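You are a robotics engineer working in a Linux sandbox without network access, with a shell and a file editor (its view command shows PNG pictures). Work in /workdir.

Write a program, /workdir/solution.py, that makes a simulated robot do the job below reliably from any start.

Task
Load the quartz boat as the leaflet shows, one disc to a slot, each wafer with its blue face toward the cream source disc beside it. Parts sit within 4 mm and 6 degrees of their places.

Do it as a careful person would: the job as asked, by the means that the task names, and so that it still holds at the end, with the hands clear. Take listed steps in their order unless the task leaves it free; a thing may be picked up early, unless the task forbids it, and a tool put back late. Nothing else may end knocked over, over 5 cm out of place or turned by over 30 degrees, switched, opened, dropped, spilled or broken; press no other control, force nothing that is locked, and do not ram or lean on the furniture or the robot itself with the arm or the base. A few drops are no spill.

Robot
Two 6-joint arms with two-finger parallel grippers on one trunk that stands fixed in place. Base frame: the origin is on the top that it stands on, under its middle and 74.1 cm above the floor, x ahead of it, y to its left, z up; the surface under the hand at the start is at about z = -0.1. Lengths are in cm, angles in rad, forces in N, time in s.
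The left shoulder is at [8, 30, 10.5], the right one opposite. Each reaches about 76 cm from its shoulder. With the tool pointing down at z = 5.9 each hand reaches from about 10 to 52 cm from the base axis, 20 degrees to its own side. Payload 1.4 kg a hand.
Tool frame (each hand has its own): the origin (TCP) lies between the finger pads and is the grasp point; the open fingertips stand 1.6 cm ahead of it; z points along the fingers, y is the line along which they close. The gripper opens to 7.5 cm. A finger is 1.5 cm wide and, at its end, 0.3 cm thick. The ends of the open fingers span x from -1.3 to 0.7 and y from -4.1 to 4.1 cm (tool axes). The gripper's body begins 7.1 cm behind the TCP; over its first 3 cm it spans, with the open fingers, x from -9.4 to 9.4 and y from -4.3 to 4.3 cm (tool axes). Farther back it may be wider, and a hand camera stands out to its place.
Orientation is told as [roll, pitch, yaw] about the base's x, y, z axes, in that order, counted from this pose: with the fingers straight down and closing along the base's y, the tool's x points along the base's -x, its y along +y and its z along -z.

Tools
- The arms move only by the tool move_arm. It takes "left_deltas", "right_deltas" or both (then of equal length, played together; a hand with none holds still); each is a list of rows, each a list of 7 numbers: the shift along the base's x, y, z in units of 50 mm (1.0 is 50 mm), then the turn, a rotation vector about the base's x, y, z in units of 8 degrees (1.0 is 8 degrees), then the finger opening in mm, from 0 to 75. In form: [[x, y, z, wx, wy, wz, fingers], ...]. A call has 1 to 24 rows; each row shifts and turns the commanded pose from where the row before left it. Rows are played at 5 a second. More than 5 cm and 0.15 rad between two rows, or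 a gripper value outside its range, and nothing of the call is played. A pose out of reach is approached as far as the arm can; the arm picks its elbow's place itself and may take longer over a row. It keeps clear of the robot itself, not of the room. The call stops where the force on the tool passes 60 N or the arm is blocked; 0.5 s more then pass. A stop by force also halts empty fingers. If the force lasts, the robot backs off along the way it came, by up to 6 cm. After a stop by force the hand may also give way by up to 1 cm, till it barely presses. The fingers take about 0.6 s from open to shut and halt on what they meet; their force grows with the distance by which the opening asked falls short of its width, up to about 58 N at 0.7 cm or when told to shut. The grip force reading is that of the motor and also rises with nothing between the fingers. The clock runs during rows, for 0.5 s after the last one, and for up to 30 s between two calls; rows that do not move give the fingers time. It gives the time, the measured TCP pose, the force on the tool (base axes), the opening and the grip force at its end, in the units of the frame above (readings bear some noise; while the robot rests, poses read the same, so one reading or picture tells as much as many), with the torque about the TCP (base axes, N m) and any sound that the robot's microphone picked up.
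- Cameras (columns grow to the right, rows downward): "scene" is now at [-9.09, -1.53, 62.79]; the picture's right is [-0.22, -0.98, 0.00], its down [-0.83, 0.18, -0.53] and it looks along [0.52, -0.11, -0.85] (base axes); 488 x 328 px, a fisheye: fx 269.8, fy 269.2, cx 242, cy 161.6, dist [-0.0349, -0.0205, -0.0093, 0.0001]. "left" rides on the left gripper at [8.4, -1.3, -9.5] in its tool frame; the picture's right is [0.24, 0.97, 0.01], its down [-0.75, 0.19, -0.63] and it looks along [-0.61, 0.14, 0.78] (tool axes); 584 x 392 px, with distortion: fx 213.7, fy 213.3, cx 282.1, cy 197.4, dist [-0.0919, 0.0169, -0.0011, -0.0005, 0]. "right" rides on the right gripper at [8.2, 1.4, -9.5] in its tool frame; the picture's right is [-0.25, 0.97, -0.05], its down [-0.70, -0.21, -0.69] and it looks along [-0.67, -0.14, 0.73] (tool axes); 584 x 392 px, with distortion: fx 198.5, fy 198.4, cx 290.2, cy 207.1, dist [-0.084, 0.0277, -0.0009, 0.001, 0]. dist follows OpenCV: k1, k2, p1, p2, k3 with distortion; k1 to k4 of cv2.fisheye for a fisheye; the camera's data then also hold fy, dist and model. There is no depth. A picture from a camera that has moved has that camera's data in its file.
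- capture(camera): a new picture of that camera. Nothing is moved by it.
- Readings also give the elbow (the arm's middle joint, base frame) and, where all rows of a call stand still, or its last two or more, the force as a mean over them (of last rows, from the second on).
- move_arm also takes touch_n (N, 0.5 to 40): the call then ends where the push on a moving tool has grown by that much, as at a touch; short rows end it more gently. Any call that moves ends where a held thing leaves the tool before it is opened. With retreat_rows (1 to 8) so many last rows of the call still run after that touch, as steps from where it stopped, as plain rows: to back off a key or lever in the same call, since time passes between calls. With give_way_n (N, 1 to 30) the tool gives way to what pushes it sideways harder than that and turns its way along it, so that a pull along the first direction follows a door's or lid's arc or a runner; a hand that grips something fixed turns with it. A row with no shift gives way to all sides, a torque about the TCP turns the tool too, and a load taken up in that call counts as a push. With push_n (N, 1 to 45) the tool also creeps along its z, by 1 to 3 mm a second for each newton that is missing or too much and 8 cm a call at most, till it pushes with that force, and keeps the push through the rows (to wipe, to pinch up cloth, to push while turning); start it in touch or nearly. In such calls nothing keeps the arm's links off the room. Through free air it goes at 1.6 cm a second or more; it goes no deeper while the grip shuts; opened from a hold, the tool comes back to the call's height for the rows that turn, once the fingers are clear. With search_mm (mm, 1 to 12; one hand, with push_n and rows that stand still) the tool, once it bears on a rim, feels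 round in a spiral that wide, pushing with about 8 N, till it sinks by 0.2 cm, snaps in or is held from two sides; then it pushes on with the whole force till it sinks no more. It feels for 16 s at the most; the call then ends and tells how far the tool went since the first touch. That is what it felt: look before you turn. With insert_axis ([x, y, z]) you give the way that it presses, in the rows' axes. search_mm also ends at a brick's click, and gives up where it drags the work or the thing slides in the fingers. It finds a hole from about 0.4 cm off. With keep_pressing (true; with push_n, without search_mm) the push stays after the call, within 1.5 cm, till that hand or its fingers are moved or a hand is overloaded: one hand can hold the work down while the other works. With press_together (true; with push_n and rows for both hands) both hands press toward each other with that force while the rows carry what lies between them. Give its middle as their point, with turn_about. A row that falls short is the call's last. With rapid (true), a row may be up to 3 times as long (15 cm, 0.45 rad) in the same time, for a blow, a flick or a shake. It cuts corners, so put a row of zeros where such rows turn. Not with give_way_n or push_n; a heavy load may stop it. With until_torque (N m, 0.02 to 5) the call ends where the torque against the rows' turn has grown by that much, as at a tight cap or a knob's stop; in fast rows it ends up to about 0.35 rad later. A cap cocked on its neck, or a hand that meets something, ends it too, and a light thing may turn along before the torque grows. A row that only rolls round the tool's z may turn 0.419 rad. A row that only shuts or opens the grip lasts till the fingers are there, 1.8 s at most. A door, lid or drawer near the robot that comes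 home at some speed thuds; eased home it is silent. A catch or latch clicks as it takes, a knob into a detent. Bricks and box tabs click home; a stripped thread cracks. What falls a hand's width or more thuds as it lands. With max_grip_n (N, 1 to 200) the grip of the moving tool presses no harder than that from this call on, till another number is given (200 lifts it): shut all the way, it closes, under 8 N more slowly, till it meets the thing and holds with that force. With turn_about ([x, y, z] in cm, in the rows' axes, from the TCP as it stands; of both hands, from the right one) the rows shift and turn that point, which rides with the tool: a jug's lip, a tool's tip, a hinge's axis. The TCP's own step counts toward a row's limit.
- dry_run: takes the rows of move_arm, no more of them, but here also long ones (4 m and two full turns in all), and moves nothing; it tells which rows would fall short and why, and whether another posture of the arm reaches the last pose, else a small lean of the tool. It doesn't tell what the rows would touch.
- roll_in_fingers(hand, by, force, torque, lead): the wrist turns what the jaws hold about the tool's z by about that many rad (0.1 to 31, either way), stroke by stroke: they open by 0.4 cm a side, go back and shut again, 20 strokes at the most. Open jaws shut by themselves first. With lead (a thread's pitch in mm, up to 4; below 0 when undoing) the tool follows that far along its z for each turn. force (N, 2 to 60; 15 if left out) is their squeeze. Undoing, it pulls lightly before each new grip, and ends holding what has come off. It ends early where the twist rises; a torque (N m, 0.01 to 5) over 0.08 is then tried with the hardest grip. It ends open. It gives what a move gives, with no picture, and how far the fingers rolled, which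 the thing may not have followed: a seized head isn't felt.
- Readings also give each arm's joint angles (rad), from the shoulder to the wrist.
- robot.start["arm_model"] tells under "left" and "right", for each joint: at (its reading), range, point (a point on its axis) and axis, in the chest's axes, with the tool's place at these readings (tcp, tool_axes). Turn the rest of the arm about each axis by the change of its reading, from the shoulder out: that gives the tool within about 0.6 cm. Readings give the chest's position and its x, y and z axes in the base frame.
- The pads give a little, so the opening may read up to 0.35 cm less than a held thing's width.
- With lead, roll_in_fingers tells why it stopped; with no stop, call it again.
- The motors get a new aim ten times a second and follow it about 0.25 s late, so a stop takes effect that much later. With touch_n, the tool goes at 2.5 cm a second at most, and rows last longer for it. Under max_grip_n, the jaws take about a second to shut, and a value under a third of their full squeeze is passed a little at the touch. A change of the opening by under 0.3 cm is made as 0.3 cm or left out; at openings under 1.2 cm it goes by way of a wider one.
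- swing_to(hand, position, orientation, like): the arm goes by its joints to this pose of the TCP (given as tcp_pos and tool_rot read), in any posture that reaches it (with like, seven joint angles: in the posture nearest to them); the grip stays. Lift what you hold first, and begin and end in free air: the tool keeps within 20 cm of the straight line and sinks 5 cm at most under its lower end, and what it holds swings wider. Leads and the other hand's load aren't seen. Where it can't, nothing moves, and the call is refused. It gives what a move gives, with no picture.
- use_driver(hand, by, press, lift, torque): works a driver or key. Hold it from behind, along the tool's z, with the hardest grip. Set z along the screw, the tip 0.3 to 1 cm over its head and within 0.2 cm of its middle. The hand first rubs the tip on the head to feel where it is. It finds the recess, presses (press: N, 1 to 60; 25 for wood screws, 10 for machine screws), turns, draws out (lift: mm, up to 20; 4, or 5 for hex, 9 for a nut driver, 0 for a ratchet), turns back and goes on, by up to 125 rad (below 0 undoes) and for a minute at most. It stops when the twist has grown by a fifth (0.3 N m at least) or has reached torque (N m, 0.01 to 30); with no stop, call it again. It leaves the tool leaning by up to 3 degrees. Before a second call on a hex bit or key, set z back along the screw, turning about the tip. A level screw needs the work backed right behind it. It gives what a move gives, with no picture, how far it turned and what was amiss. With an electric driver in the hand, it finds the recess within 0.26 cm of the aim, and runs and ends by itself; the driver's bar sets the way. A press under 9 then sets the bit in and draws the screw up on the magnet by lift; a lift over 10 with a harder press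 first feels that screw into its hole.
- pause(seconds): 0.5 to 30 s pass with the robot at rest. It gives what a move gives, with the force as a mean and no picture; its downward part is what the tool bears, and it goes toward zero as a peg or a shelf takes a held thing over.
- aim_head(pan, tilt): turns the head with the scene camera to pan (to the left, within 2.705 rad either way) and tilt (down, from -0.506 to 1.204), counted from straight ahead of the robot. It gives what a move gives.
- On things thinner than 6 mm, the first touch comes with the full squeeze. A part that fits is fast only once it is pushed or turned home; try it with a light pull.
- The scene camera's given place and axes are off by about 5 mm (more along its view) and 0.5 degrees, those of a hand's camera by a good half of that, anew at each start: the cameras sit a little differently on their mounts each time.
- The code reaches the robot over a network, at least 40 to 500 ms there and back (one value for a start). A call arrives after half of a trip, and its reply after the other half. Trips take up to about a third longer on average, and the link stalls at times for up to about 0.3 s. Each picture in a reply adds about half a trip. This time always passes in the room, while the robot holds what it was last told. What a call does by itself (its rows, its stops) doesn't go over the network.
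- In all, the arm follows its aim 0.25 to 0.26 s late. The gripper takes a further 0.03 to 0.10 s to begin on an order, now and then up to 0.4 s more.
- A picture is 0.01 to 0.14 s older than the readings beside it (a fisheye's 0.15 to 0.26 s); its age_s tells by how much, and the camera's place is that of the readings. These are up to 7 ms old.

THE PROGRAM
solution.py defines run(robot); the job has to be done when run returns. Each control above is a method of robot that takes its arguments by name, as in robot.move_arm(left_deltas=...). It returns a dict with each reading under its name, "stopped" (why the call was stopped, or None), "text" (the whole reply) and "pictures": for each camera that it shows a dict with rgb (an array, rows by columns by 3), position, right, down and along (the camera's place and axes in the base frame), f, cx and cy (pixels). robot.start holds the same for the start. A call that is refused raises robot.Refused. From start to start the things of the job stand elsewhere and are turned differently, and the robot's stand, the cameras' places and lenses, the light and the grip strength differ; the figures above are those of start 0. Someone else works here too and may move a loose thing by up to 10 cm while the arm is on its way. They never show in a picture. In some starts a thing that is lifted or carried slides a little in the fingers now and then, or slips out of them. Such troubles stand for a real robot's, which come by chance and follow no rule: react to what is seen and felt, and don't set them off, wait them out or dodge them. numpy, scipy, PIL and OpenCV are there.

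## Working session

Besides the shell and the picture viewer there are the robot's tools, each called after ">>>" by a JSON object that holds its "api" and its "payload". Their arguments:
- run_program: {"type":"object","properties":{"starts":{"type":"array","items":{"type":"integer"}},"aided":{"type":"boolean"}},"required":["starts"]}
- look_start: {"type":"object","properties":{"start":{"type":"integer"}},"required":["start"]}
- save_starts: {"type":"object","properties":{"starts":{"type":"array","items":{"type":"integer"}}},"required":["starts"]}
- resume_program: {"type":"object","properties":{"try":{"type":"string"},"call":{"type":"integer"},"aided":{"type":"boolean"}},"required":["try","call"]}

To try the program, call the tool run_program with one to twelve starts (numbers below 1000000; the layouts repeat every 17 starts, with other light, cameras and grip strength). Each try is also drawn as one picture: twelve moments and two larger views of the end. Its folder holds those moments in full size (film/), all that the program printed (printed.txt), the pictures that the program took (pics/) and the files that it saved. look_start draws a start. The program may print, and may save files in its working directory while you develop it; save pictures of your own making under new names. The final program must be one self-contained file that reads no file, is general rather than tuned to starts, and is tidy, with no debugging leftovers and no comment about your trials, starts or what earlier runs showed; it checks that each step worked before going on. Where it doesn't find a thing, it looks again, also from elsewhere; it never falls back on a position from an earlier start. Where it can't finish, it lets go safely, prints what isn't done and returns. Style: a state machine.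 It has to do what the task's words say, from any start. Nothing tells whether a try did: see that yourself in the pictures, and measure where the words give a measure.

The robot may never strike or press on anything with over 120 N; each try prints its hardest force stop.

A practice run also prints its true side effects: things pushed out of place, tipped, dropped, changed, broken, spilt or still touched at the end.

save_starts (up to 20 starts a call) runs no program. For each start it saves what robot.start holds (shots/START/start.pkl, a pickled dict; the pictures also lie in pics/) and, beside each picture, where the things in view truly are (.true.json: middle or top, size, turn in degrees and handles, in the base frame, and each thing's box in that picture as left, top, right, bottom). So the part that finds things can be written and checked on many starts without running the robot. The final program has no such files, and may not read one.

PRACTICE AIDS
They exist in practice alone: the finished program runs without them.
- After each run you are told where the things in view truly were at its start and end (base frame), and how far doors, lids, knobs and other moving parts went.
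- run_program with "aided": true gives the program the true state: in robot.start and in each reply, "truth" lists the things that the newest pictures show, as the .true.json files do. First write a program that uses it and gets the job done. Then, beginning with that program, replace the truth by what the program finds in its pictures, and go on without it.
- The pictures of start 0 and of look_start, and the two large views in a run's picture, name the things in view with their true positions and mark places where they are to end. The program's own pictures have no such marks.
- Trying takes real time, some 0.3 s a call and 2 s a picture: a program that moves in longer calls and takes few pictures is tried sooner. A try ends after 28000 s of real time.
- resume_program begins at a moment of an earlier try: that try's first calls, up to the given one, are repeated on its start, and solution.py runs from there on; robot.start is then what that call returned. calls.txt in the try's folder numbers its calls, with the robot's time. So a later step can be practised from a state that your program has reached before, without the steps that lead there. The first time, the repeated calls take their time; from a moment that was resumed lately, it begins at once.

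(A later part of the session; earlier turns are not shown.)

```bash
cd /workdir && wc -l src/*.py && cat src/a_head.py src/b_things.py src/c_view.py
```

```text
  140 src/a_head.py
  202 src/b_things.py
  122 src/c_view.py
  158 src/d_fit.py
  230 src/e_hand.py
  212 src/f_bench.py
  210 src/g_plan.py
  382 src/h_job.py
 1656 total
"""Load the quartz diffusion boat as its leaflet shows.

Lengths are in cm and angles in rad; poses are 4 x 4 matrices. A rack (the boat
or a cassette) has its origin at the centre of the disc in its middle, x along
its rods and z up. A disc has x along its normal (out of a wafer's blue face)
and z toward a wafer's flat.
"""
import copy
import enum
import itertools
from dataclasses import dataclass

import cv2
import numpy as np
from scipy.optimize import linear_sum_assignment
from scipy.spatial.transform import Rotation

SOURCE, WAFER, BAFFLE = "source disc", "wafer", "baffle"
LEAFLET_SLOTS = (BAFFLE, WAFER, SOURCE, WAFER, WAFER, SOURCE, WAFER, WAFER, SOURCE, WAFER, BAFFLE)
LEAFLET_STEPS = (SOURCE, WAFER, BAFFLE)

# Nominal sizes of discs and racks; all of them share one scale, which is measured.
RADIUS = 5.0
FLAT = 4.73
THICKNESS = {SOURCE: 0.22, WAFER: 0.1, BAFFLE: 0.3}
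PITCH = 2.2
ROD = 0.6
RODS = np.array([[-4.91, -1.96], [-2.215, -4.72], [2.215, -4.72], [4.91, -1.96]])
STRUT = 0.428
OVERHANG = 1.5
FOOT = 6.41
PLATE = 0.8

# Handling: how far inside the rim the TCP goes, limits to the squeeze in N, and finger openings in mm.
BITE = 0.45
GENTLE_GRIP, FULL_GRIP = 25.0, 200.0
NARROW, ROOMY, WIDE = 12.0, 26.0, 75.0

# Shares of white, black and blue in a rough drawing.
BARE, WHITE, BLACK, DIM, BLUE = (0, 0, 0), (1, 0, 0), (0, 1, 0), (0, 0.5, 0), (0, 0.7, 1)

EX, EY, EZ = np.eye(3)
TOOL_DOWN = np.diag([-1.0, 1.0, -1.0])


class Trouble(Exception):
    """A step did not come out as it should."""


class Misfit(Trouble):
    """A hand or a disc did not get to its goal, though all things were seen where they were expected."""


# ---------------------------------------------------------------- geometry

def pose(rotation=None, shift=(0.0, 0.0, 0.0)):
    shift = np.asarray(shift, float)
    rotation = np.eye(3) if rotation is None else rotation
    out = np.zeros(np.broadcast_shapes(rotation.shape[:-2], shift.shape[:-1]) + (4, 4))
    out[..., :3, :3], out[..., :3, 3], out[..., 3, 3] = rotation, shift, 1.0
    return out


def turn(vector):
    return cv2.Rodrigues(np.array(vector, float))[0]


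def twist(step):
    """Pose of a rotation vector followed by a shift."""
    return pose(turn(step[:3]), step[3:6])


def untwist(frame):
    return np.r_[Rotation.from_matrix(frame[:3, :3]).as_rotvec(), frame[:3, 3]]


def invert(frame):
    return np.linalg.inv(frame)


def carry(frame, points):
    points = np.asarray(points, float)
    shift = frame[..., :3, 3] if points.ndim == 1 else frame[..., None, :3, 3]
    return points @ np.swapaxes(frame[..., :3, :3], -1, -2) + shift


def shifted(frame, shift):
    return pose(shift=shift) @ frame


def norm(vectors):
    return np.sqrt(dot(vectors, vectors))


def dot(a, b):
    return np.einsum("...i,...i->...", a, b)


def unit(vectors):
    return vectors / (norm(vectors)[..., None] + 1e-12)


def between(start, end, reach=3.0, sweep=0.12):
    """Poses on the straight way from start (left out) to end."""
    spin = Rotation.from_matrix(end[:3, :3] @ start[:3, :3].T).as_rotvec()
    shift = end[:3, 3] - start[:3, 3]
    count = int(max(1, np.ceil(norm(shift) / reach), np.ceil(norm(spin) / sweep)))
    return [pose(turn(spin * t) @ start[:3, :3], start[:3, 3] + shift * t)
            for t in np.arange(1, count + 1) / count]


def hinge(axis, angle, shift=(0.0, 0.0, 0.0)):
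    """Poses turned by the given angles about axis 0, 1 or 2."""
    angle = np.asarray(angle, float)
    rotation = np.zeros(angle.shape + (3, 3))
    i, j = (axis + 1) % 3, (axis + 2) % 3
    rotation[..., axis, axis] = 1.0
    rotation[..., i, i] = rotation[..., j, j] = np.cos(angle)
    rotation[..., j, i], rotation[..., i, j] = np.sin(angle), -np.sin(angle)
    return pose(rotation, shift)


def box_distance(*excess):
    """Signed distance to a box, from how far a point lies beyond each pair of faces."""
    return np.sqrt(sum(np.maximum(part, 0.0) ** 2 for part in excess)) + np.minimum(np.max(excess, 0), 0.0)


def ball_gap(first, second):
    """Least gap between two sets of balls, each given as centres and radii."""
    (a, a_radii), (b, b_radii) = first, second
    squares = dot(a, a)[..., None] + dot(b, b)[..., None, :] - 2 * a @ np.swapaxes(b, -1, -2)
    return (np.sqrt(np.maximum(squares, 0.0)) - a_radii[:, None] - b_radii).min((-2, -1))


def ring(radius, count):
    """Points on a circle about the x axis."""
    angle = np.arange(count) * 2 * np.pi / count
    return radius * np.stack([0 * angle, np.sin(angle), np.cos(angle)], -1)


# ---------------------------------------------------------------- the things

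# A mark is a spot on an outline: a step down in the thing's tone, such a step that shade may reverse,
# a step of any colour, or the notch of a groove.
EDGE, SHADED, CHANGE, NOTCH = range(4)
MARK = np.dtype([("point", float, 3), ("normal", float, 3), ("along", float, 3), ("kind", int), ("slot", int)])
BRIGHT, BLUISH = np.full(3, 1 / 3), np.array([-0.8, 0.0, 0.8])


def make_marks(points, normals, along, kind, slot=-1):
    marks = np.zeros(len(points), MARK)
    for name, values in zip(MARK.names, (points, normals, along, kind, slot)):
        marks[name] = values
    return marks


def plane_depth(eye, points, planes):
    """How far from eye the sight lines through points meet discs that are centred on the x axis."""
    sight = unit(points - eye)[:, None]
    depth = (planes - eye[0]) / (sight[..., 0] + 1e-9)
    met = (depth > 0) & (norm(eye[1:] + depth[..., None] * sight[..., 1:]) < RADIUS)
    return np.where(met, depth, np.inf).min(1, initial=np.inf)


@dataclass(eq=False)
class Disc:
    """A disc; facing, spin and lean tell how it stands in its slot."""
    kind: str
    facing: int = 1
    spin: float = 0.0
    lean: float = 0.0
    tone = BRIGHT

    def stance(self):
        return hinge(0, self.spin) @ hinge(2, 0.0 if self.facing > 0 else np.pi)

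    def radius(self, angle):
        """Distance from the centre to the rim, at an angle from the disc's z."""
        flat = FLAT if self.kind == WAFER else RADIUS
        return np.minimum(RADIUS, flat / np.maximum(np.cos(angle), 0.1))

    def marks(self, eye, spacing=0.014):
        """Marks along the rim's outline, evenly spaced as seen from eye, and some where rim and face meet."""
        radial = ring(1.0, 720)
        radius = self.radius(np.arccos(radial[:, 2]))[:, None]
        points, normals = radial * radius, np.where(radius < RADIUS, EZ, radial)
        arcs = norm(np.diff(unit(points - eye), axis=0))
        chosen = np.unique(np.cumsum(arcs + 0.3 * arcs.mean()) // spacing, return_index=True)[1]
        points, normals = points[chosen], normals[chosen]
        face = EX * np.sign(eye[0]) * THICKNESS[self.kind] / 2
        marks = make_marks(points + face, normals, np.cross(normals, EX), CHANGE)
        near = dot(normals, eye - points) > 0
        inner = marks[near][::3]
        marks["point"][near] -= 2 * face
        return np.concatenate([marks, inner])


class Rack:
    """Four grooved rods between two end frames, and the discs that stand in them."""

    def __init__(self, name, kinds, tone=BRIGHT, stand=0.0):
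        self.name, self.tone, self.stand = name, tone, stand
        self.discs = [kind and Disc(kind) for kind in kinds]
        self.slot_x = (np.arange(len(kinds)) - (len(kinds) - 1) / 2) * PITCH
        self.end = end = self.slot_x[-1] + OVERHANG
        rods = [(-end, *rod, end, *rod, ROD) for rod in RODS]
        struts = [(x, *a, x, *b, STRUT) for x in (-end, end) for a, b in zip(RODS, RODS[1:])]
        feet = [(x, -4.3, 0.55 - FOOT, x, 4.3, 0.55 - FOOT, 0.7) for x in (0.3 - end, end - 0.3)]
        self.bars = np.array(rods + struts + feet)
        self.spots = np.array(
            [(x + side, *rod, *EX, ROD, EDGE) for x in self.slot_x for side in (-0.75, 0.75) for rod in RODS]
            + [(x, *rod, *EX, ROD - 0.09, NOTCH) for x in self.slot_x for rod in RODS]
            + [(*(bar[:3] + t * (bar[3:6] - bar[:3])), *unit(bar[3:6] - bar[:3]), STRUT, EDGE)
               for bar in np.array(struts) for t in (0.3, 0.43, 0.57, 0.7)])

    def filled(self):
        return [slot for slot, disc in enumerate(self.discs) if disc]

    def kinds(self):
        return [disc and disc.kind for disc in self.discs]

    def seat(self, slot, disc):
        """Pose of a disc that stands in a slot, leaning about its foot."""
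        foot = EZ * RODS[1, 1]
        return hinge(1, disc.lean, EX * self.slot_x[slot] + foot) @ pose(shift=-foot) @ disc.stance()

    def marks(self, eye):
        rims = [self.rim_marks(eye, slot, self.discs[slot]) for slot in self.filled()]
        return np.concatenate([self.bar_marks(eye), *rims])

    def bar_marks(self, eye):
        """Marks where sight lines graze the bars, with nothing of the rack behind them."""
        spots, side = np.vstack([self.spots] * 2), np.repeat([1.0, -1.0], len(self.spots))[:, None]
        centre, along, radius = spots[:, :3], spots[:, 3:6], spots[:, 6:7]
        sight = eye - centre
        sight -= along * dot(sight, along)[:, None]
        graze = np.minimum(radius / norm(sight)[:, None], 0.99)
        normals = unit(sight) * graze + np.cross(along, unit(sight)) * side * np.sqrt(1 - graze ** 2)
        points = centre + normals * radius
        free = np.isinf(self.bar_depth(eye, points + 0.15 * normals))
        free &= np.isinf(self.bar_depth(eye, points + 0.3 * normals))
        behind = self.disc_depth(eye, points, slack=0.4)
        taken = np.isin(centre[:, 0], self.slot_x[self.filled()]) & (dot(normals, centre) < 0)
        free &= np.where(spots[:, 7] == NOTCH, np.isinf(behind) & ~taken, behind > norm(points - eye))
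        shaded = (spots[:, 7] == EDGE) & (normals[:, 2] < -0.3)
        return make_marks(points, normals, along, np.where(shaded, SHADED, spots[:, 7]))[free]

    def rim_marks(self, eye, slot, disc):
        """Marks on the part of a standing disc's rim that is in sight."""
        seat = self.seat(slot, disc)
        own = disc.marks(carry(invert(seat), eye), 0.035)
        marks = make_marks(carry(seat, own["point"]), own["normal"] @ seat[:3, :3].T,
                           own["along"] @ seat[:3, :3].T, own["kind"], slot)
        return marks[self.in_sight(eye, marks["point"], slot)]

    def in_sight(self, eye, points, slot):
        """Which points on the disc in a slot are hidden neither by bars nor by other discs."""
        return np.minimum(self.bar_depth(eye, points), self.disc_depth(eye, points, slot)) > norm(points - eye)

    def bar_depth(self, eye, points):
        """How far from eye the sight line through each point meets a bar."""
        sight = unit(points - eye)[:, None]
        start, span = self.bars[:, :3] - eye, self.bars[:, 3:6] - self.bars[:, :3]
        start_off, span_off = (v - sight * dot(sight, v)[..., None] for v in (start, span))
        share = np.clip(-dot(start_off, span_off) / (dot(span_off, span_off) + 1e-9), 0, 1)[..., None]
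        met = norm(start_off + share * span_off) < self.bars[:, 6]
        return np.where(met, dot(start + share * span, sight) - self.bars[:, 6], np.inf).min(1)

    def disc_depth(self, eye, points, skip=None, slack=0.25):
        """How far from eye the sight line through each point meets a standing disc."""
        return plane_depth(eye, points, np.array([self.slot_x[slot] + side * slack for slot in self.filled()
                                                  if slot != skip for side in (-1, 0, 1)]))

    def strokes(self, eye):
        """Corners, tint and line width of a rough drawing, from back to front."""
        tint = BLUE if self.tone is BLUISH else WHITE
        if self.stand:
            yield [(x * (self.end + 2.2), y * 6.6, -FOOT) for x, y in ((1, 1), (1, -1), (-1, -1), (-1, 1))], BLACK, 0
        for bar in self.bars:
            yield bar[:6].reshape(2, 3), tint, 1.6 * bar[6]
        # Wafers mirror the table, and look dark only in a row.
        tints = {SOURCE: DIM, BAFFLE: BLACK, WAFER: BLACK if len(self.filled()) > 2 else BARE}
        for slot in sorted(self.filled(), key=lambda slot: -abs(self.slot_x[slot] - eye[0])):
            yield ring(RADIUS, 16) + EX * self.slot_x[slot], tints[self.discs[slot].kind], 0
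        yield self.bars[3 if eye[1] > 0 else 0, :6].reshape(2, 3), tint, 2 * ROD


@dataclass
class DiscAtRack:
    """A disc with its pose in a rack, which may hide part of it."""
    disc: Disc
    rack: Rack
    frame: np.ndarray
    slot: int = None
    tone = BRIGHT

    def marks(self, eye):
        marks = self.disc.marks(eye)
        return marks[self.rack.in_sight(carry(self.frame, eye), carry(self.frame, marks["point"]), self.slot)]

    def rivals(self, eye):
        """Short stretches of the outlines that show behind the disc and might be taken for its rim."""
        marks = self.rack.marks(carry(self.frame, eye))
        stretches = carry(invert(self.frame), marks["point"][:, None] + marks["along"][:, None] * [[-0.4], [0.4]])
        middle = stretches.mean(1)
        return stretches[(middle[:, 0] * np.sign(eye[0]) < -0.5) & np.isinf(plane_depth(eye, middle, np.zeros(1)))]


class Leaflet:
    """The board behind the boat: x runs along its foot, and it leans back toward y."""
    name, stand, end, height, slope = "leaflet", -FOOT, 21.5, 28.0, 0.36

    def strokes(self, eye):
        yield [(x * (self.end + 2), y, 0) for x, y in ((1, -4), (1, 5), (-1, 5), (-1, -4))], BARE, 0
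        yield [(x * self.end, z * self.slope, z) for x, z in ((1, 0), (1, 4), (-1, 4), (-1, 0))], WHITE, 0


class Fingers:
    """The two fingers at an opening, in the tool's frame."""
    tone = -BRIGHT
    # Corners of one finger's cross sections from the tip back, y counted from its pad.
    SECTIONS = np.array([[(-0.65, 0.01, 1.42), (0.57, 0.01, 1.42), (0.57, 0.28, 1.42), (-0.65, 0.23, 1.42)],
                         [(-2.87, 0.08, -1.21), (0.54, 0.08, -1.21), (0.54, 0.75, -1.21), (-2.87, 0.4, -1.21)],
                         [(-6.38, 0.33, -5.02), (0.56, 0.33, -5.02), (0.56, 2.33, -5.02), (-6.38, 2.1, -5.02)]])

    def __init__(self, width):
        self.sections = np.array([(self.SECTIONS + EY * width / 2) * (1, side, 1) for side in (1, -1)])

    def pieces(self):
        return [finger[i:i + 2].reshape(-1, 3) for finger in self.sections for i in (0, 1)]

    def marks(self, eye):
        front, back = self.sections[:, :-1], self.sections[:, 1:]
        middle = (front + back) / 2
        outward = middle - middle.mean(2, keepdims=True)
        normals = unit(np.cross(back - front, middle - eye))
        normals *= np.sign(dot(normals, outward))[..., None]
        outermost = (dot(normals[:, :, :, None], middle[:, :, None] - middle[:, :, :, None]) < 1e-6).all(-1)
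        return np.concatenate([make_marks((front + t * (back - front))[outermost], normals[outermost],
                                          unit(back - front)[outermost], EDGE) for t in np.linspace(0.1, 0.8, 8)])


# ---------------------------------------------------------------- pictures

class View:
    """A picture with its camera's model."""

    def __init__(self, picture):
        self.picture = picture
        self.frame = pose(np.array([picture["right"], picture["down"], picture["along"]]).T, picture["position"])
        self.colour = cv2.GaussianBlur(np.asarray(picture["rgb"], np.float32), (0, 0), 0.55)
        # A step between neighbouring pixels has to be larger than this to be more than noise.
        self.grain = 1.5 + 2 * np.percentile(norm(np.diff(self.colour, axis=0)), 40) / np.sqrt(3)
        self.size = np.array(self.colour.shape[1::-1])
        self.hidden = np.zeros(self.colour.shape[:2], np.float32)

    def project(self, points):
        """Pixels of points in the camera's frame; those beyond the lens's field land far outside."""
        lens, k = self.picture, np.r_[self.picture.get("dist", ()), np.zeros(5)].tolist()
        depth = np.maximum(points[..., 2], 1e-2)
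        x, y = points[..., 0] / depth, points[..., 1] / depth
        square = x * x + y * y + 1e-12
        if lens.get("model") == "fisheye":
            angle = np.arctan(np.sqrt(square))
            gain = angle * np.polyval([*k[3::-1], 1], angle ** 2) / np.sqrt(square)
            u, v = x * gain, y * gain
        else:
            square = np.minimum(square, 3.0)
            gain = 1 + square * (k[0] + square * (k[1] + square * k[4]))
            gain += np.clip(2 * (k[2] * y + k[3] * x), -0.1, 0.1)
            u, v = x * gain + k[3] * square, y * gain + k[2] * square
        pixels = np.stack([u * lens["f"] + lens["cx"], v * lens.get("fy", lens["f"]) + lens["cy"]], -1)
        return np.clip(pixels, -5000, 5000)

    @staticmethod
    def sample(image, pixels, mode=cv2.INTER_LINEAR):
        grid = pixels.reshape(len(pixels), int(np.prod(pixels.shape[1:-1])), 2).astype(np.float32)
        values = cv2.remap(image, grid, None, mode, borderMode=cv2.BORDER_REPLICATE) if grid.size else np.zeros(0)
        return values.reshape(pixels.shape[:-1] + image.shape[2:])

    def shows(self, pixels):
        inside = ((pixels > 3) & (pixels < self.size - 4)).all(-1)
        return inside & (self.sample(self.hidden, pixels) < 0.5)

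    def without(self, bodies, line_width):
        """This view less the parts that the hulls of these sets of points cover."""
        rest = copy.copy(self)
        rest.hidden = self.hidden.copy()
        for points in bodies:
            if points[:, 2].min() > 0:
                hull = cv2.convexHull(np.round(self.project(points)).astype(np.int32))
                cv2.fillConvexPoly(rest.hidden, hull, 1.0)
                cv2.polylines(rest.hidden, [hull], True, 1.0, line_width)
        return rest


class TableMap:
    """The scene pictures laid onto the table, as how white, black and blue each spot is against it."""
    CELL = 0.5
    CORNER = np.array([-15.0, -90.0])
    SHAPE = (210, 360)

    def __init__(self, views, table, scale):
        self.table, self.scale = table, scale
        self.eye = np.mean([view.frame[:3, 3] for view in views], 0)
        self.height = table + 3.5
        self.cells = np.moveaxis(np.indices(self.SHAPE), 0, -1) * self.CELL + self.CORNER
        points = np.dstack([self.cells, np.full(self.SHAPE, self.height)])
        colour, merit = np.zeros(self.SHAPE + (3,), np.float32), np.zeros(self.SHAPE)
        for view in views:
            local = carry(invert(view.frame), points)
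            pixels = view.project(local)
            central = unit(local)[..., 2] * view.shows(pixels)
            better = central > np.maximum(merit, 0.6)
            colour[better], merit[better] = view.sample(view.colour, pixels)[better], central[better]
        middle = (merit > 0) & (abs(self.cells - (25, 0)) < (20, 35)).all(-1)
        if not middle.any():
            raise Trouble("the table is not in view")
        ratio = np.log((colour + 12) / (np.median(colour[middle], 0) + 12))
        bright = ratio.mean(2)
        white = np.clip(0.6 * np.percentile(bright[merit > 0], 90), 0.12, 0.35)
        shares = np.dstack([bright / white - 0.25, -bright / 0.5 - 0.25, ratio[..., 2] - ratio[..., 0] - 0.2])
        self.image = (np.clip(shares, 0, 1) * (merit > 0)[..., None]).astype(np.float32)

    def sketch(self, thing, place, yaw):
        """How the thing would look at a place, and the patch that it would cover."""
        half = int((thing.end + 9) / self.CELL)
        frame = hinge(2, yaw, (*place, self.table + self.scale * (FOOT + thing.stand)))
        image = np.zeros((2 * half + 1, 2 * half + 1, 4), np.float32)
        for points, tint, width in thing.strokes(carry(invert(frame), self.eye)):
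            sight = carry(frame, np.array(points) * self.scale) - self.eye
            flat = (self.eye + sight * (self.height - self.eye[2]) / sight[:, 2:])[:, :2]
            corners = np.round(((flat - place) / self.CELL + half)[:, ::-1] * 16).astype(np.int32)
            if width:
                cv2.polylines(image, [corners], False, (*tint, 1.0), max(1, int(width / self.CELL)), shift=4)
            else:
                cv2.fillConvexPoly(image, corners, (*tint, 1.0), shift=4)
        return cv2.GaussianBlur(image[..., :3], (0, 0), 0.7), image[..., 3].copy()

    def match(self, thing, place, yaw, reach):
        """Likeness, x, y and yaw of the thing's best match within reach of a place."""
        sketch, patch = self.sketch(thing, place, yaw)
        patch, steps = cv2.dilate(patch, np.ones((9, 9))), int(reach / self.CELL)
        offsets = np.arange(-steps - len(patch) // 2, steps + len(patch) // 2 + 1)
        cells = np.stack(np.meshgrid(offsets, offsets), -1) + ((place - self.CORNER) / self.CELL)[::-1]
        parts = [2 * cv2.matchTemplate(seen, drawn, cv2.TM_CCORR)
                 / (cv2.matchTemplate(seen ** 2, patch, cv2.TM_CCORR) + (drawn ** 2).sum())
                 for seen, drawn in zip(cv2.split(View.sample(self.image, cells)), cv2.split(sketch)) if drawn.any()]
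        likeness = np.prod(np.maximum(parts, 0), 0) ** (1 / len(parts))
        best = np.unravel_index(likeness.argmax(), likeness.shape)
        return float(likeness[best]), *(place + (np.array(best) - steps) * self.CELL), yaw

    def find(self, thing, places, yaws):
        """Likeness, x, y and yaw of the thing's best match around these places."""
        found = sorted(self.match(thing, np.array(place), yaw, 14) for place in places for yaw in yaws)
        return max(self.match(thing, np.array([x, y]), yaw + change, 2.5)
                   for _, x, y, yaw in found[-8:] for change in np.radians(np.arange(-6, 7, 2)))

    def erase(self, thing, place, yaw):
        """Take a thing that is accounted for off the map."""
        patch = cv2.dilate(self.sketch(thing, place, yaw)[1], np.ones((3, 3)))
        self.image *= 1 - View.sample(patch, ((self.cells - place) / self.CELL + len(patch) // 2)[..., ::-1])[..., None]
```

```bash
cd /workdir && cat src/d_fit.py src/e_hand.py
```

```text
class Fit:
    """A shape's outline fitted to a picture, from a guess of its pose in the camera and that guess's spread."""

    def __init__(self, view, shape, guess, spread):
        self.view, self.shape, self.guess, self.prior = view, shape, guess, np.linalg.inv(spread)
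        self.frame, self.spread = guess, spread
        self.leans = np.zeros(len(getattr(shape, "discs", ())))
        self.count, self.support, self.surprise, self.merit = 0, 0.0, 0.0, -np.inf

    def visible(self, frame):
        marks = self.shape.marks(invert(frame)[:3, 3])
        return marks[self.view.shows(self.view.project(carry(frame, marks["point"])))]

    def search(self):
        """Promising poses within the spread, found by breeding the best of many."""
        dice, marks = np.random.default_rng(0), self.visible(self.guess)
        marks = marks[marks["kind"] != NOTCH]
        if len(marks) < 10:
            return []
        marks = marks[dice.permutation(len(marks))[:160]]
        pixels, across, _ = bearings(self.view, self.guess, marks)
        root = np.linalg.cholesky(self.spread)

        def place(draws):
            steps = draws @ root.T
            frames = self.guess @ pose(Rotation.from_rotvec(steps[:, :3]).as_matrix(), steps[:, 3:])
            return frames, self.view.project(carry(frames, marks["point"]).astype(np.float32))

        def merit(draws, slopes):
            fall = self.view.sample(slopes, place(draws)[1])
            toned, plain = dot(fall[..., :2], across), abs(dot(fall[..., 2:], across))
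            answer = np.choose(marks["kind"], [toned, np.maximum(toned, 0.5 * plain), 0.6 * plain])
            return answer.mean(1) - 0.002 * dot(draws, draws)

        stray = np.sqrt(np.mean(dot(place(dice.normal(size=(40, 6)))[1] - pixels, across) ** 2))
        crowd = int(np.clip(40 * stray ** 2, 200, 6000))
        draws = np.vstack([np.zeros(6), 1.3 * dice.normal(size=(3 * crowd, 6))])
        for blur in (2.0, 2.0, 1.6, 1.3, 1.0, 1.0):
            slopes = slope_maps(self.view, self.shape.tone, min(blur, max(stray / 2, 0.8)))
            merits = np.concatenate([merit(part, slopes) for part in np.array_split(draws, len(draws) // 1000 + 1)])
            best = draws[np.argsort(-merits)[:crowd // 20]]
            draws = np.repeat(best, 20, 0)
            draws = np.vstack([best, draws + dice.normal(size=draws.shape) * min(0.5, 1.3 * blur / stray)])
        frames, spots = place(best)
        chosen = []
        for i in range(len(best)):
            if len(chosen) < 3 and all(norm(spots[i] - spots[j]).mean() > 5 for j in chosen):
                chosen.append(i)
        return frames[chosen]

    def refine(self, frame, reaches=(5.0, 4.0, 3.0, 2.0, 1.5)):
        """Draw the outline onto the nearest edges, with standing discs free to lean."""
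        prior = np.diag(np.r_[np.zeros(6), np.full(len(self.leans), np.radians(1.0) ** -2), 0.3 ** -2])
        prior[:6, :6] = self.prior
        state = np.r_[untwist(invert(self.guess) @ frame), 0 * self.leans, 0.0]
        for reach in reaches:
            frame = self.guess @ twist(state[:6])
            marks = self.visible(frame)
            if len(marks) < 10:
                return self
            levers = (marks["slot"][:, None] == np.arange(len(self.leans))) * (marks["point"][:, 2:] - RODS[1, 1])
            marks["point"][:, 0] += levers @ state[6:-1]
            pixels, across, _ = bearings(self.view, frame, marks)
            gaps, strength = trace(self.view, frame, marks, self.shape.tone, reach)
            pull = np.stack([dot(self.view.project(carry(frame, marks["point"] + 1e-3 * axis)) - pixels, across)
                             for axis in np.eye(3)], -1) / 1e-3
            slopes = np.c_[np.cross(marks["point"], pull), pull, levers * pull[:, :1], marks["kind"] == EDGE]
            trust = np.minimum(strength / (3 * self.view.grain), 1) * np.where(marks["slot"] < 0, 0.5, 0.9) ** -2
            misses = gaps
            for _ in range(6):
                weighted = slopes.T * trust / (1 + (misses / (0.3 * reach)) ** 2) ** 1.5
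                information = weighted @ slopes + prior
                step = np.linalg.solve(information, weighted @ gaps - prior @ state)
                misses = gaps - slopes @ step
            state += step
        self.frame, self.leans = self.guess @ twist(state[:6]), state[6:-1]
        self.spread = np.linalg.inv(information)[:6, :6]
        self.marks, self.met = marks, (trust > 0) & (abs(misses) < 0.7)
        self.count, self.support = int(self.met.sum()), self.met[marks["kind"] != NOTCH].mean()
        self.surprise = state[:6] @ self.prior @ state[:6]
        self.merit = self.count * self.support - self.surprise
        return self


def locate(view, shape, guess, spread):
    """The best fit of a shape near a guessed pose."""
    def best_from(frames):
        return max((Fit(view, shape, guess, spread).refine(frame) for frame in frames), key=lambda fit: fit.merit)

    if isinstance(shape, DiscAtRack):
        view = view.without(carry(guess, shape.rivals(invert(guess)[:3, 3])), 2)
    best = best_from([guess, *Fit(view, shape, guess, spread).search()])
    if isinstance(shape, Rack) and spread[3, 3] > 0.3 ** 2:
        best = best_from([best.frame @ pose(shift=slots * PITCH * EX) for slots in (0, -1, 1)])
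    return best


def squareness(frame):
    """How squarely a camera looks at the face of a disc that has this pose in it, from 0 to 1."""
    return abs(unit(frame[:3, 3]) @ frame[:3, 0])


def slope_maps(view, tone, blur):
    """Directions in which the tone and the brightness fall, faded where they hardly do."""
    maps = []
    for weights in (tone, BRIGHT):
        rise = np.dstack(np.gradient(cv2.GaussianBlur(view.colour @ np.float32(weights), (0, 0), blur))[::-1])
        maps.append(-rise / (norm(rise)[..., None] + 8 / blur))
    return np.pad((np.dstack(maps) * (1 - view.hidden[..., None]))[1:-1, 1:-1], ((1, 1), (1, 1), (0, 0)))


def bearings(view, frame, marks):
    """Pixels of marks, the picture's directions across them, and their direction along, per cm."""
    pixels, ahead, outside = (view.project(carry(frame, marks["point"] + 0.01 * way))
                              for way in (0, marks["along"], marks["normal"]))
    notch = (marks["kind"] == NOTCH)[:, None]
    along, outward = np.where(notch, outside, ahead) - pixels, np.where(notch, ahead, outside) - pixels
    across = unit(along)[:, ::-1] * (1, -1)
    return pixels, across * np.where(dot(across, outward) < 0, -1, 1)[:, None], along / 0.01


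def trace(view, frame, marks, tone, reach):
    """How many pixels across each mark its edge lies in the picture, and how strong that edge is."""
    pixels, across, along = bearings(view, frame, marks)
    offsets = np.arange(-reach - 1, reach + 1.1, 0.5)
    width = np.where(marks["kind"] == CHANGE, 0.14, 0.25)[:, None, None] * np.linspace(-1, 1, 5)[:, None]
    grid = (pixels[:, None] + offsets[:, None] * across[:, None])[:, :, None] + (width * along[:, None])[:, None]
    colour = view.sample(view.colour, grid, cv2.INTER_CUBIC).mean(2)
    step = colour[:, :-2] - colour[:, 2:]
    fall, change = step @ tone, norm(step) / np.sqrt(3)
    answer = np.choose(marks["kind"][:, None], [fall, np.maximum(fall, 0.7 * change), change, 0])
    before, middle, after = answer[:, :-2], answer[:, 1:-1], answer[:, 2:]
    peaks = np.where((middle >= before) & (middle > after) & (middle > view.grain), middle, 0)
    peaks *= view.shows(grid[:, 2:-2, 2])
    best = np.arange(len(marks)), (peaks ** 0.4 * np.exp(-(offsets[2:-2] / reach) ** 2)).argmax(1)
    gaps = offsets[2:-2][best[1]] + np.clip(0.25 * (after - before)[best]
                                            / np.maximum((2 * middle - before - after)[best], 1e-6), -0.5, 0.5)
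    strength, notch = peaks[best], marks["kind"] == NOTCH
    if notch.any():
        spots, strength[notch] = trace_notches(view, frame, marks[notch], tone)
        gaps[notch] = dot(spots - pixels[notch], across[notch])
    return gaps, strength


def trace_notches(view, frame, marks, tone):
    """Pixels and depths of the dips that grooves make in a rod's outline."""
    offsets = np.linspace(-0.8, 0.8, 33)
    line = marks["point"][:, None] + offsets[:, None] * EX
    level = view.sample(view.colour, view.project(carry(frame, line)), cv2.INTER_CUBIC) @ tone
    first, last = level[:, :5].mean(1), level[:, -5:].mean(1)
    dip = np.linspace(first, last, len(offsets), axis=1) - level
    depth = dip.max(1)
    weight = np.maximum(dip - 0.4 * depth[:, None], 1e-9)
    square_on = abs(unit(invert(frame)[:3, 3] - marks["point"])[:, 0]) < 0.6
    sound = square_on & (depth > 6 + 0.05 * (first + last)) & (abs(first - last) < 0.6 * depth)
    return view.project(carry(frame, marks["point"] + (weight @ offsets / weight.sum(1))[:, None] * EX)), depth * sound


# ---------------------------------------------------------------- the robot

class Arm:
    """Kinematics and rough shape of an arm."""
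    LOW = np.array([-2.5, -1.536, 0.55, -1.536, -1.35, -2.06])
    HIGH = np.array([2.5, 2.06, 3.05, 1.536, 1.35, 2.06])
    ELBOW_KINK = 0.24
    # Balls (x, y, z, radius) around upper arm, forearm, wrist and hand; fingertips last.
    BALLS = (
        np.array([[0, 0, 0, 5.5], [0, 0, 7, 4], [0, 0, 13, 4], [0, 0, 19, 4], [0, 0, 26.4, 5.5]]),
        np.array([[-5.5, 0, 5, 5], [-3.5, 0, 11, 3.8], [-2, 0, 17, 3.8], [0, 0, 25.2, 4.8]]),
        np.array([[-5.3, 0, 7.4, 4.2], [0, 0, 7.4, 3.8]]),
        np.array([[-4.4, 0, -11.5, 3.6], [8.6, 1.2, -10.2, 2.0], [8.6, -1.2, -10.2, 2.0],
                  [5.5, 0, -10.5, 1.6], [2.5, 0, -10.7, 1.6]]
                 + [[x, y, -7, 2.5] for x in (-1.3, -4.6, -8) for y in (-2.6, 2.6)]
                 + [[-4.5, 0, -4.6, 2.3], [-1.5, 0, -4.2, 2.5], [-1, 0, -1.7, 1.7], [0, 0, 0.4, 1.3]]))
    RADII = np.vstack(BALLS)[:, 3]
    TIPS = -3

    def __init__(self, base):
        self.base = np.array(base, float)

    def frames(self, joints):
        """Poses of upper arm, forearm, wrist and tool."""
        q = np.moveaxis(joints, -1, 0)
        upper = hinge(2, q[0], self.base) @ hinge(1, q[1], 2.0 * EX)
        fore = upper @ hinge(1, q[2] - self.ELBOW_KINK, 26.4 * EZ)
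        wrist = fore @ hinge(1, q[3] + self.ELBOW_KINK, 25.23 * EZ)
        tool = wrist @ hinge(0, -q[4], 7.4 * EZ) @ hinge(2, q[5]) @ pose(shift=(4.4, 0, 16.62))
        return upper, fore, wrist, tool

    def tool(self, joints):
        return self.frames(joints)[3]

    def solve(self, tool):
        """Joint angles for tool poses, and how far they keep from the joints' ends."""
        x, z = tool[..., :3, 0], tool[..., :3, 2]
        wrist = tool[..., :3, 3] - 16.62 * z - 4.4 * x - self.base
        out, spread = unit(wrist * (1, 1, 0)), norm(wrist[..., :2])
        pitch = np.arctan2(dot(z, out), z[..., 2]) % (2 * np.pi)
        far, high = spread - 2.0 - 7.4 * np.sin(pitch), wrist[..., 2] - 7.4 * np.cos(pitch)
        bend = np.arccos(np.clip((far ** 2 + high ** 2 - 26.4 ** 2 - 25.23 ** 2) / (2 * 26.4 * 25.23), -1, 1))
        shoulder = np.arctan2(far, high) - np.arctan2(25.23 * np.sin(bend), 26.4 + 25.23 * np.cos(bend))
        elbow = bend + self.ELBOW_KINK
        unrolled = out * np.cos(pitch)[..., None] - EZ * np.sin(pitch)[..., None]
        joints = np.stack([np.arctan2(out[..., 1], out[..., 0]), shoulder, elbow, pitch - shoulder - elbow,
                           np.arcsin(np.clip(dot(z, np.cross(EZ, out)), -1, 1)),
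                           np.arctan2(dot(np.cross(unrolled, x), z), dot(unrolled, x))], -1)
        margin = np.minimum(joints - self.LOW, self.HIGH - joints).min(-1)
        return joints, np.minimum(margin, (spread - 7.0) / 10)

    def balls(self, joints):
        return np.concatenate([carry(frame, balls[:, :3])
                               for frame, balls in zip(self.frames(joints), self.BALLS)], -2)

    def load(self, joints):
        """Rough torque of gravity on each joint, in N m."""
        upper, fore, wrist, tool = self.frames(joints)
        weights = np.array([0.14, 0.1, 0.08, 0.08])
        centres = np.array([carry(upper, 16 * EZ), carry(fore, 15 * EZ), carry(wrist, 4 * EZ),
                            carry(tool, (-4.4, 0, -8.6))])
        axes = [(f[:3, 3], f[:3, 1]) for f in (upper, fore, wrist)] + [(carry(wrist, 7.4 * EZ), -wrist[:3, 0])]
        torques = [weights[i:] @ (centres[i:] - point) @ np.cross(axis, EZ) for i, (point, axis) in enumerate(axes)]
        return np.r_[0.0, torques, 0.0]


class Belief:
    """Kalman filter over what the readings do not tell: the arms' errors and the things' places."""

    def __init__(self):
        self.mean, self.cov, self.spans = np.zeros(0), np.zeros((0, 0)), {}

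    def __getitem__(self, key):
        return self.mean[self.spans[key]]

    def reset(self, key, mean, sigma):
        if key not in self.spans:
            self.spans[key] = slice(len(self.mean), len(self.mean) + len(sigma))
            self.mean, self.cov = np.pad(self.mean, (0, len(sigma))), np.pad(self.cov, (0, len(sigma)))
        self.loosen(key, sigma, keep=0.0)
        self.mean[self.spans[key]] = mean

    def loosen(self, key, sigma, keep=1.0):
        span, kept = self.spans[key], np.ones(len(self.mean))
        kept[span] = keep
        self.mean *= kept
        self.cov *= np.outer(kept, kept)
        self.cov[span, span] += np.diag(np.square(sigma))

    def expect(self, model, noise):
        """The pose that model() gives, its slopes by the unknowns, and its spread."""
        guess, slopes, step = model(), np.zeros((6, len(self.mean))), 1e-5
        for i in range(len(self.mean)):
            self.mean[i] += step
            slopes[:, i] = untwist(invert(guess) @ model()) / step
            self.mean[i] -= step
        return guess, slopes, slopes @ self.cov @ slopes.T + np.diag(np.square(noise))

    def learn(self, model, noise, frame, spread):
        """Take in a picture's fit, which has narrowed the expected pose down to this frame and spread."""
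        before = self.mean.copy()
        for _ in range(2):
            guess, slopes, expected = self.expect(model, noise)
            gain = np.linalg.solve(expected, slopes @ self.cov).T
            self.mean = before + gain @ (untwist(invert(guess) @ frame) + slopes @ (self.mean - before))
        self.cov -= gain @ (expected - spread) @ gain.T
        self.cov = (self.cov + self.cov.T) / 2


class Hand:
    """An arm with its gripper and camera: what it is told, what it reads and where it truly is."""
    REST = np.array([0.0, -0.8, 2.0, 0.1, 0.0, 0.0])
    PLAY = np.radians([0.16, 0.1, 0.1, 0.14, 0.14, 0.14])

    def __init__(self, robot, belief, name, base):
        self.robot, self.belief, self.name, self.arm = robot, belief, name, Arm(base)
        self.forget_errors()
        self.reading = robot.start
        self.aim, self.opening = self.read_tool(), min(WIDE, 10 * self.width())
        self.bracket = invert(self.aim) @ self.look().frame
        self.joints = self.arm.solve(self.aim)[0]
        self.load, self.free_lag = self.arm.load(self.joints), self.lag()
        self.disc = self.grasp = self.hold = self.way_out = None

    def forget_errors(self):
        self.surveyed = False
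        for part, mean, sigma in (("offset", 0.0, np.radians([1.8] * 6)),
                                  ("sag", np.radians([0.05, 0.05, 0.35, 0.4]), np.radians([0.05, 0.12, 0.2, 0.2])),
                                  ("play", 0.0, self.PLAY),
                                  ("mount", 0.0, [0.006, 0.006, 0.006, 0.25, 0.25, 0.45])):
            self.belief.reset((self.name, part), mean, sigma)

    def read_tool(self):
        rotation = Rotation.from_euler("xyz", self.reading[self.name + "_tool_rot"]).as_matrix()
        return pose(rotation @ TOOL_DOWN, self.reading[self.name + "_tcp_pos"])

    def width(self):
        return self.reading[self.name + "_width"]

    def lag(self):
        return (self.aim - self.read_tool())[:3, 3]

    def held_up(self):
        """Whether the tool trails its command by more than it did in free air."""
        return norm(self.lag() - self.free_lag) > 1.1

    def look(self):
        return View(self.robot.capture(camera=self.name)["pictures"][self.name])

    def error(self, load):
        """True joint angles less the read ones, without the play."""
        return self.belief[self.name, "offset"] + load * np.r_[0, self.belief[self.name, "sag"], 0]

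    def posture(self):
        return self.joints + self.error(self.load) + self.belief[self.name, "play"]

    def tool(self):
        return self.arm.tool(self.posture())

    def mount(self):
        return self.bracket @ twist(self.belief[self.name, "mount"])

    def camera(self):
        return self.tool() @ self.mount()

    def held(self):
        """Pose of the held disc in the tool's frame."""
        return twist(self.belief[self.name, "grip"]) @ self.hold

    def bodies(self):
        """Sets of points whose hulls cover the arm."""
        sphere = unit(np.array(list(itertools.product((-1, 0, 1), repeat=3))))
        balls = self.arm.balls(self.posture())[:, None] + self.arm.RADII[:, None, None] * sphere
        fingers = [carry(self.tool(), piece) for piece in Fingers(self.width()).pieces()]
        return [*balls[:Arm.TIPS], *fingers, self.arm.base * (1, 1, 0.4) + 6 * sphere]

    def travel(self, postures, pace=0.1, opening=None):
        """Go through true postures, easing in and out, at about pace rad a row."""
        stops = np.array([self.arm.solve(self.aim)[0]] + [q - self.error(self.arm.load(q)) for q in postures])
        gone = np.r_[0, np.cumsum(abs(np.diff(stops, axis=0)).max(1) + 1e-9)]
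        eased = gone[-1] * (1 - np.cos(np.linspace(0, np.pi, int(1.3 * gone[-1] / pace) + 3)[1:])) / 2
        path = np.stack([np.interp(eased, gone, joint) for joint in stops.T], -1)
        self.play(self.arm.tool(path), opening)
        if norm(self.lag()) > 3.0:
            self.aim = self.read_tool()
        self.free_lag = self.lag()

    def nudge(self, goal, reach=0.4, gain=1.0):
        """Move straight from where the tool truly is toward a pose nearby, by reach cm a row."""
        self.play(between(self.aim, self.aim @ twist(gain * untwist(invert(self.tool()) @ goal)), reach, reach / 20))

    def open(self, opening):
        self.play([self.aim], opening)

    def take(self, disc, hold):
        """Shut on a disc that has this pose in the tool's frame."""
        self.play([self.aim] * 3, 0.0, max_grip_n=GENTLE_GRIP)
        if self.reading[self.name + "_grasp_force"] < 0.7 * GENTLE_GRIP:
            self.play([self.aim] * 3, 0.0, max_grip_n=FULL_GRIP)
        self.disc, self.hold = disc, hold
        self.belief.reset((self.name, "grip"), 0.0, [0.006, 0.015, 0.006, 0.15, 0.04, 0.15])

    def release(self, opening):
        self.open(opening)
        self.disc = None

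    def play(self, aims, opening=None, **options):
        self.opening = self.opening if opening is None else opening
        steps = [self.aim]
        for aim in aims:
            steps += between(steps[-1], aim, 4.5, 0.14)
        for first in range(0, len(steps) - 1, 24):
            part = steps[first:first + 25]
            rows = [[*(b - a)[:3, 3] / 5, *np.degrees(untwist(b @ invert(a))[:3]) / 8, self.opening]
                    for a, b in zip(part, part[1:])]
            self.note(self.robot.move_arm(**{self.name + "_deltas": np.array(rows).tolist()}, **options))
            self.aim = part[-1]
            halted = self.reading["stopped"] or next((key for key in self.reading if "out of reach" in key), None)
            if halted:
                self.aim = self.read_tool()
                raise Trouble(f"the {self.name} arm was halted ({halted})")

    def note(self, reading):
        self.reading = reading
        joints = self.arm.solve(self.read_tool())[0]
        keep = 0.85 * np.exp(-norm(joints - self.joints) / 0.5)
        self.belief.loosen((self.name, "play"), self.PLAY * np.sqrt(1 - keep ** 2), keep)
        self.joints, self.load = joints, self.arm.load(joints)
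```

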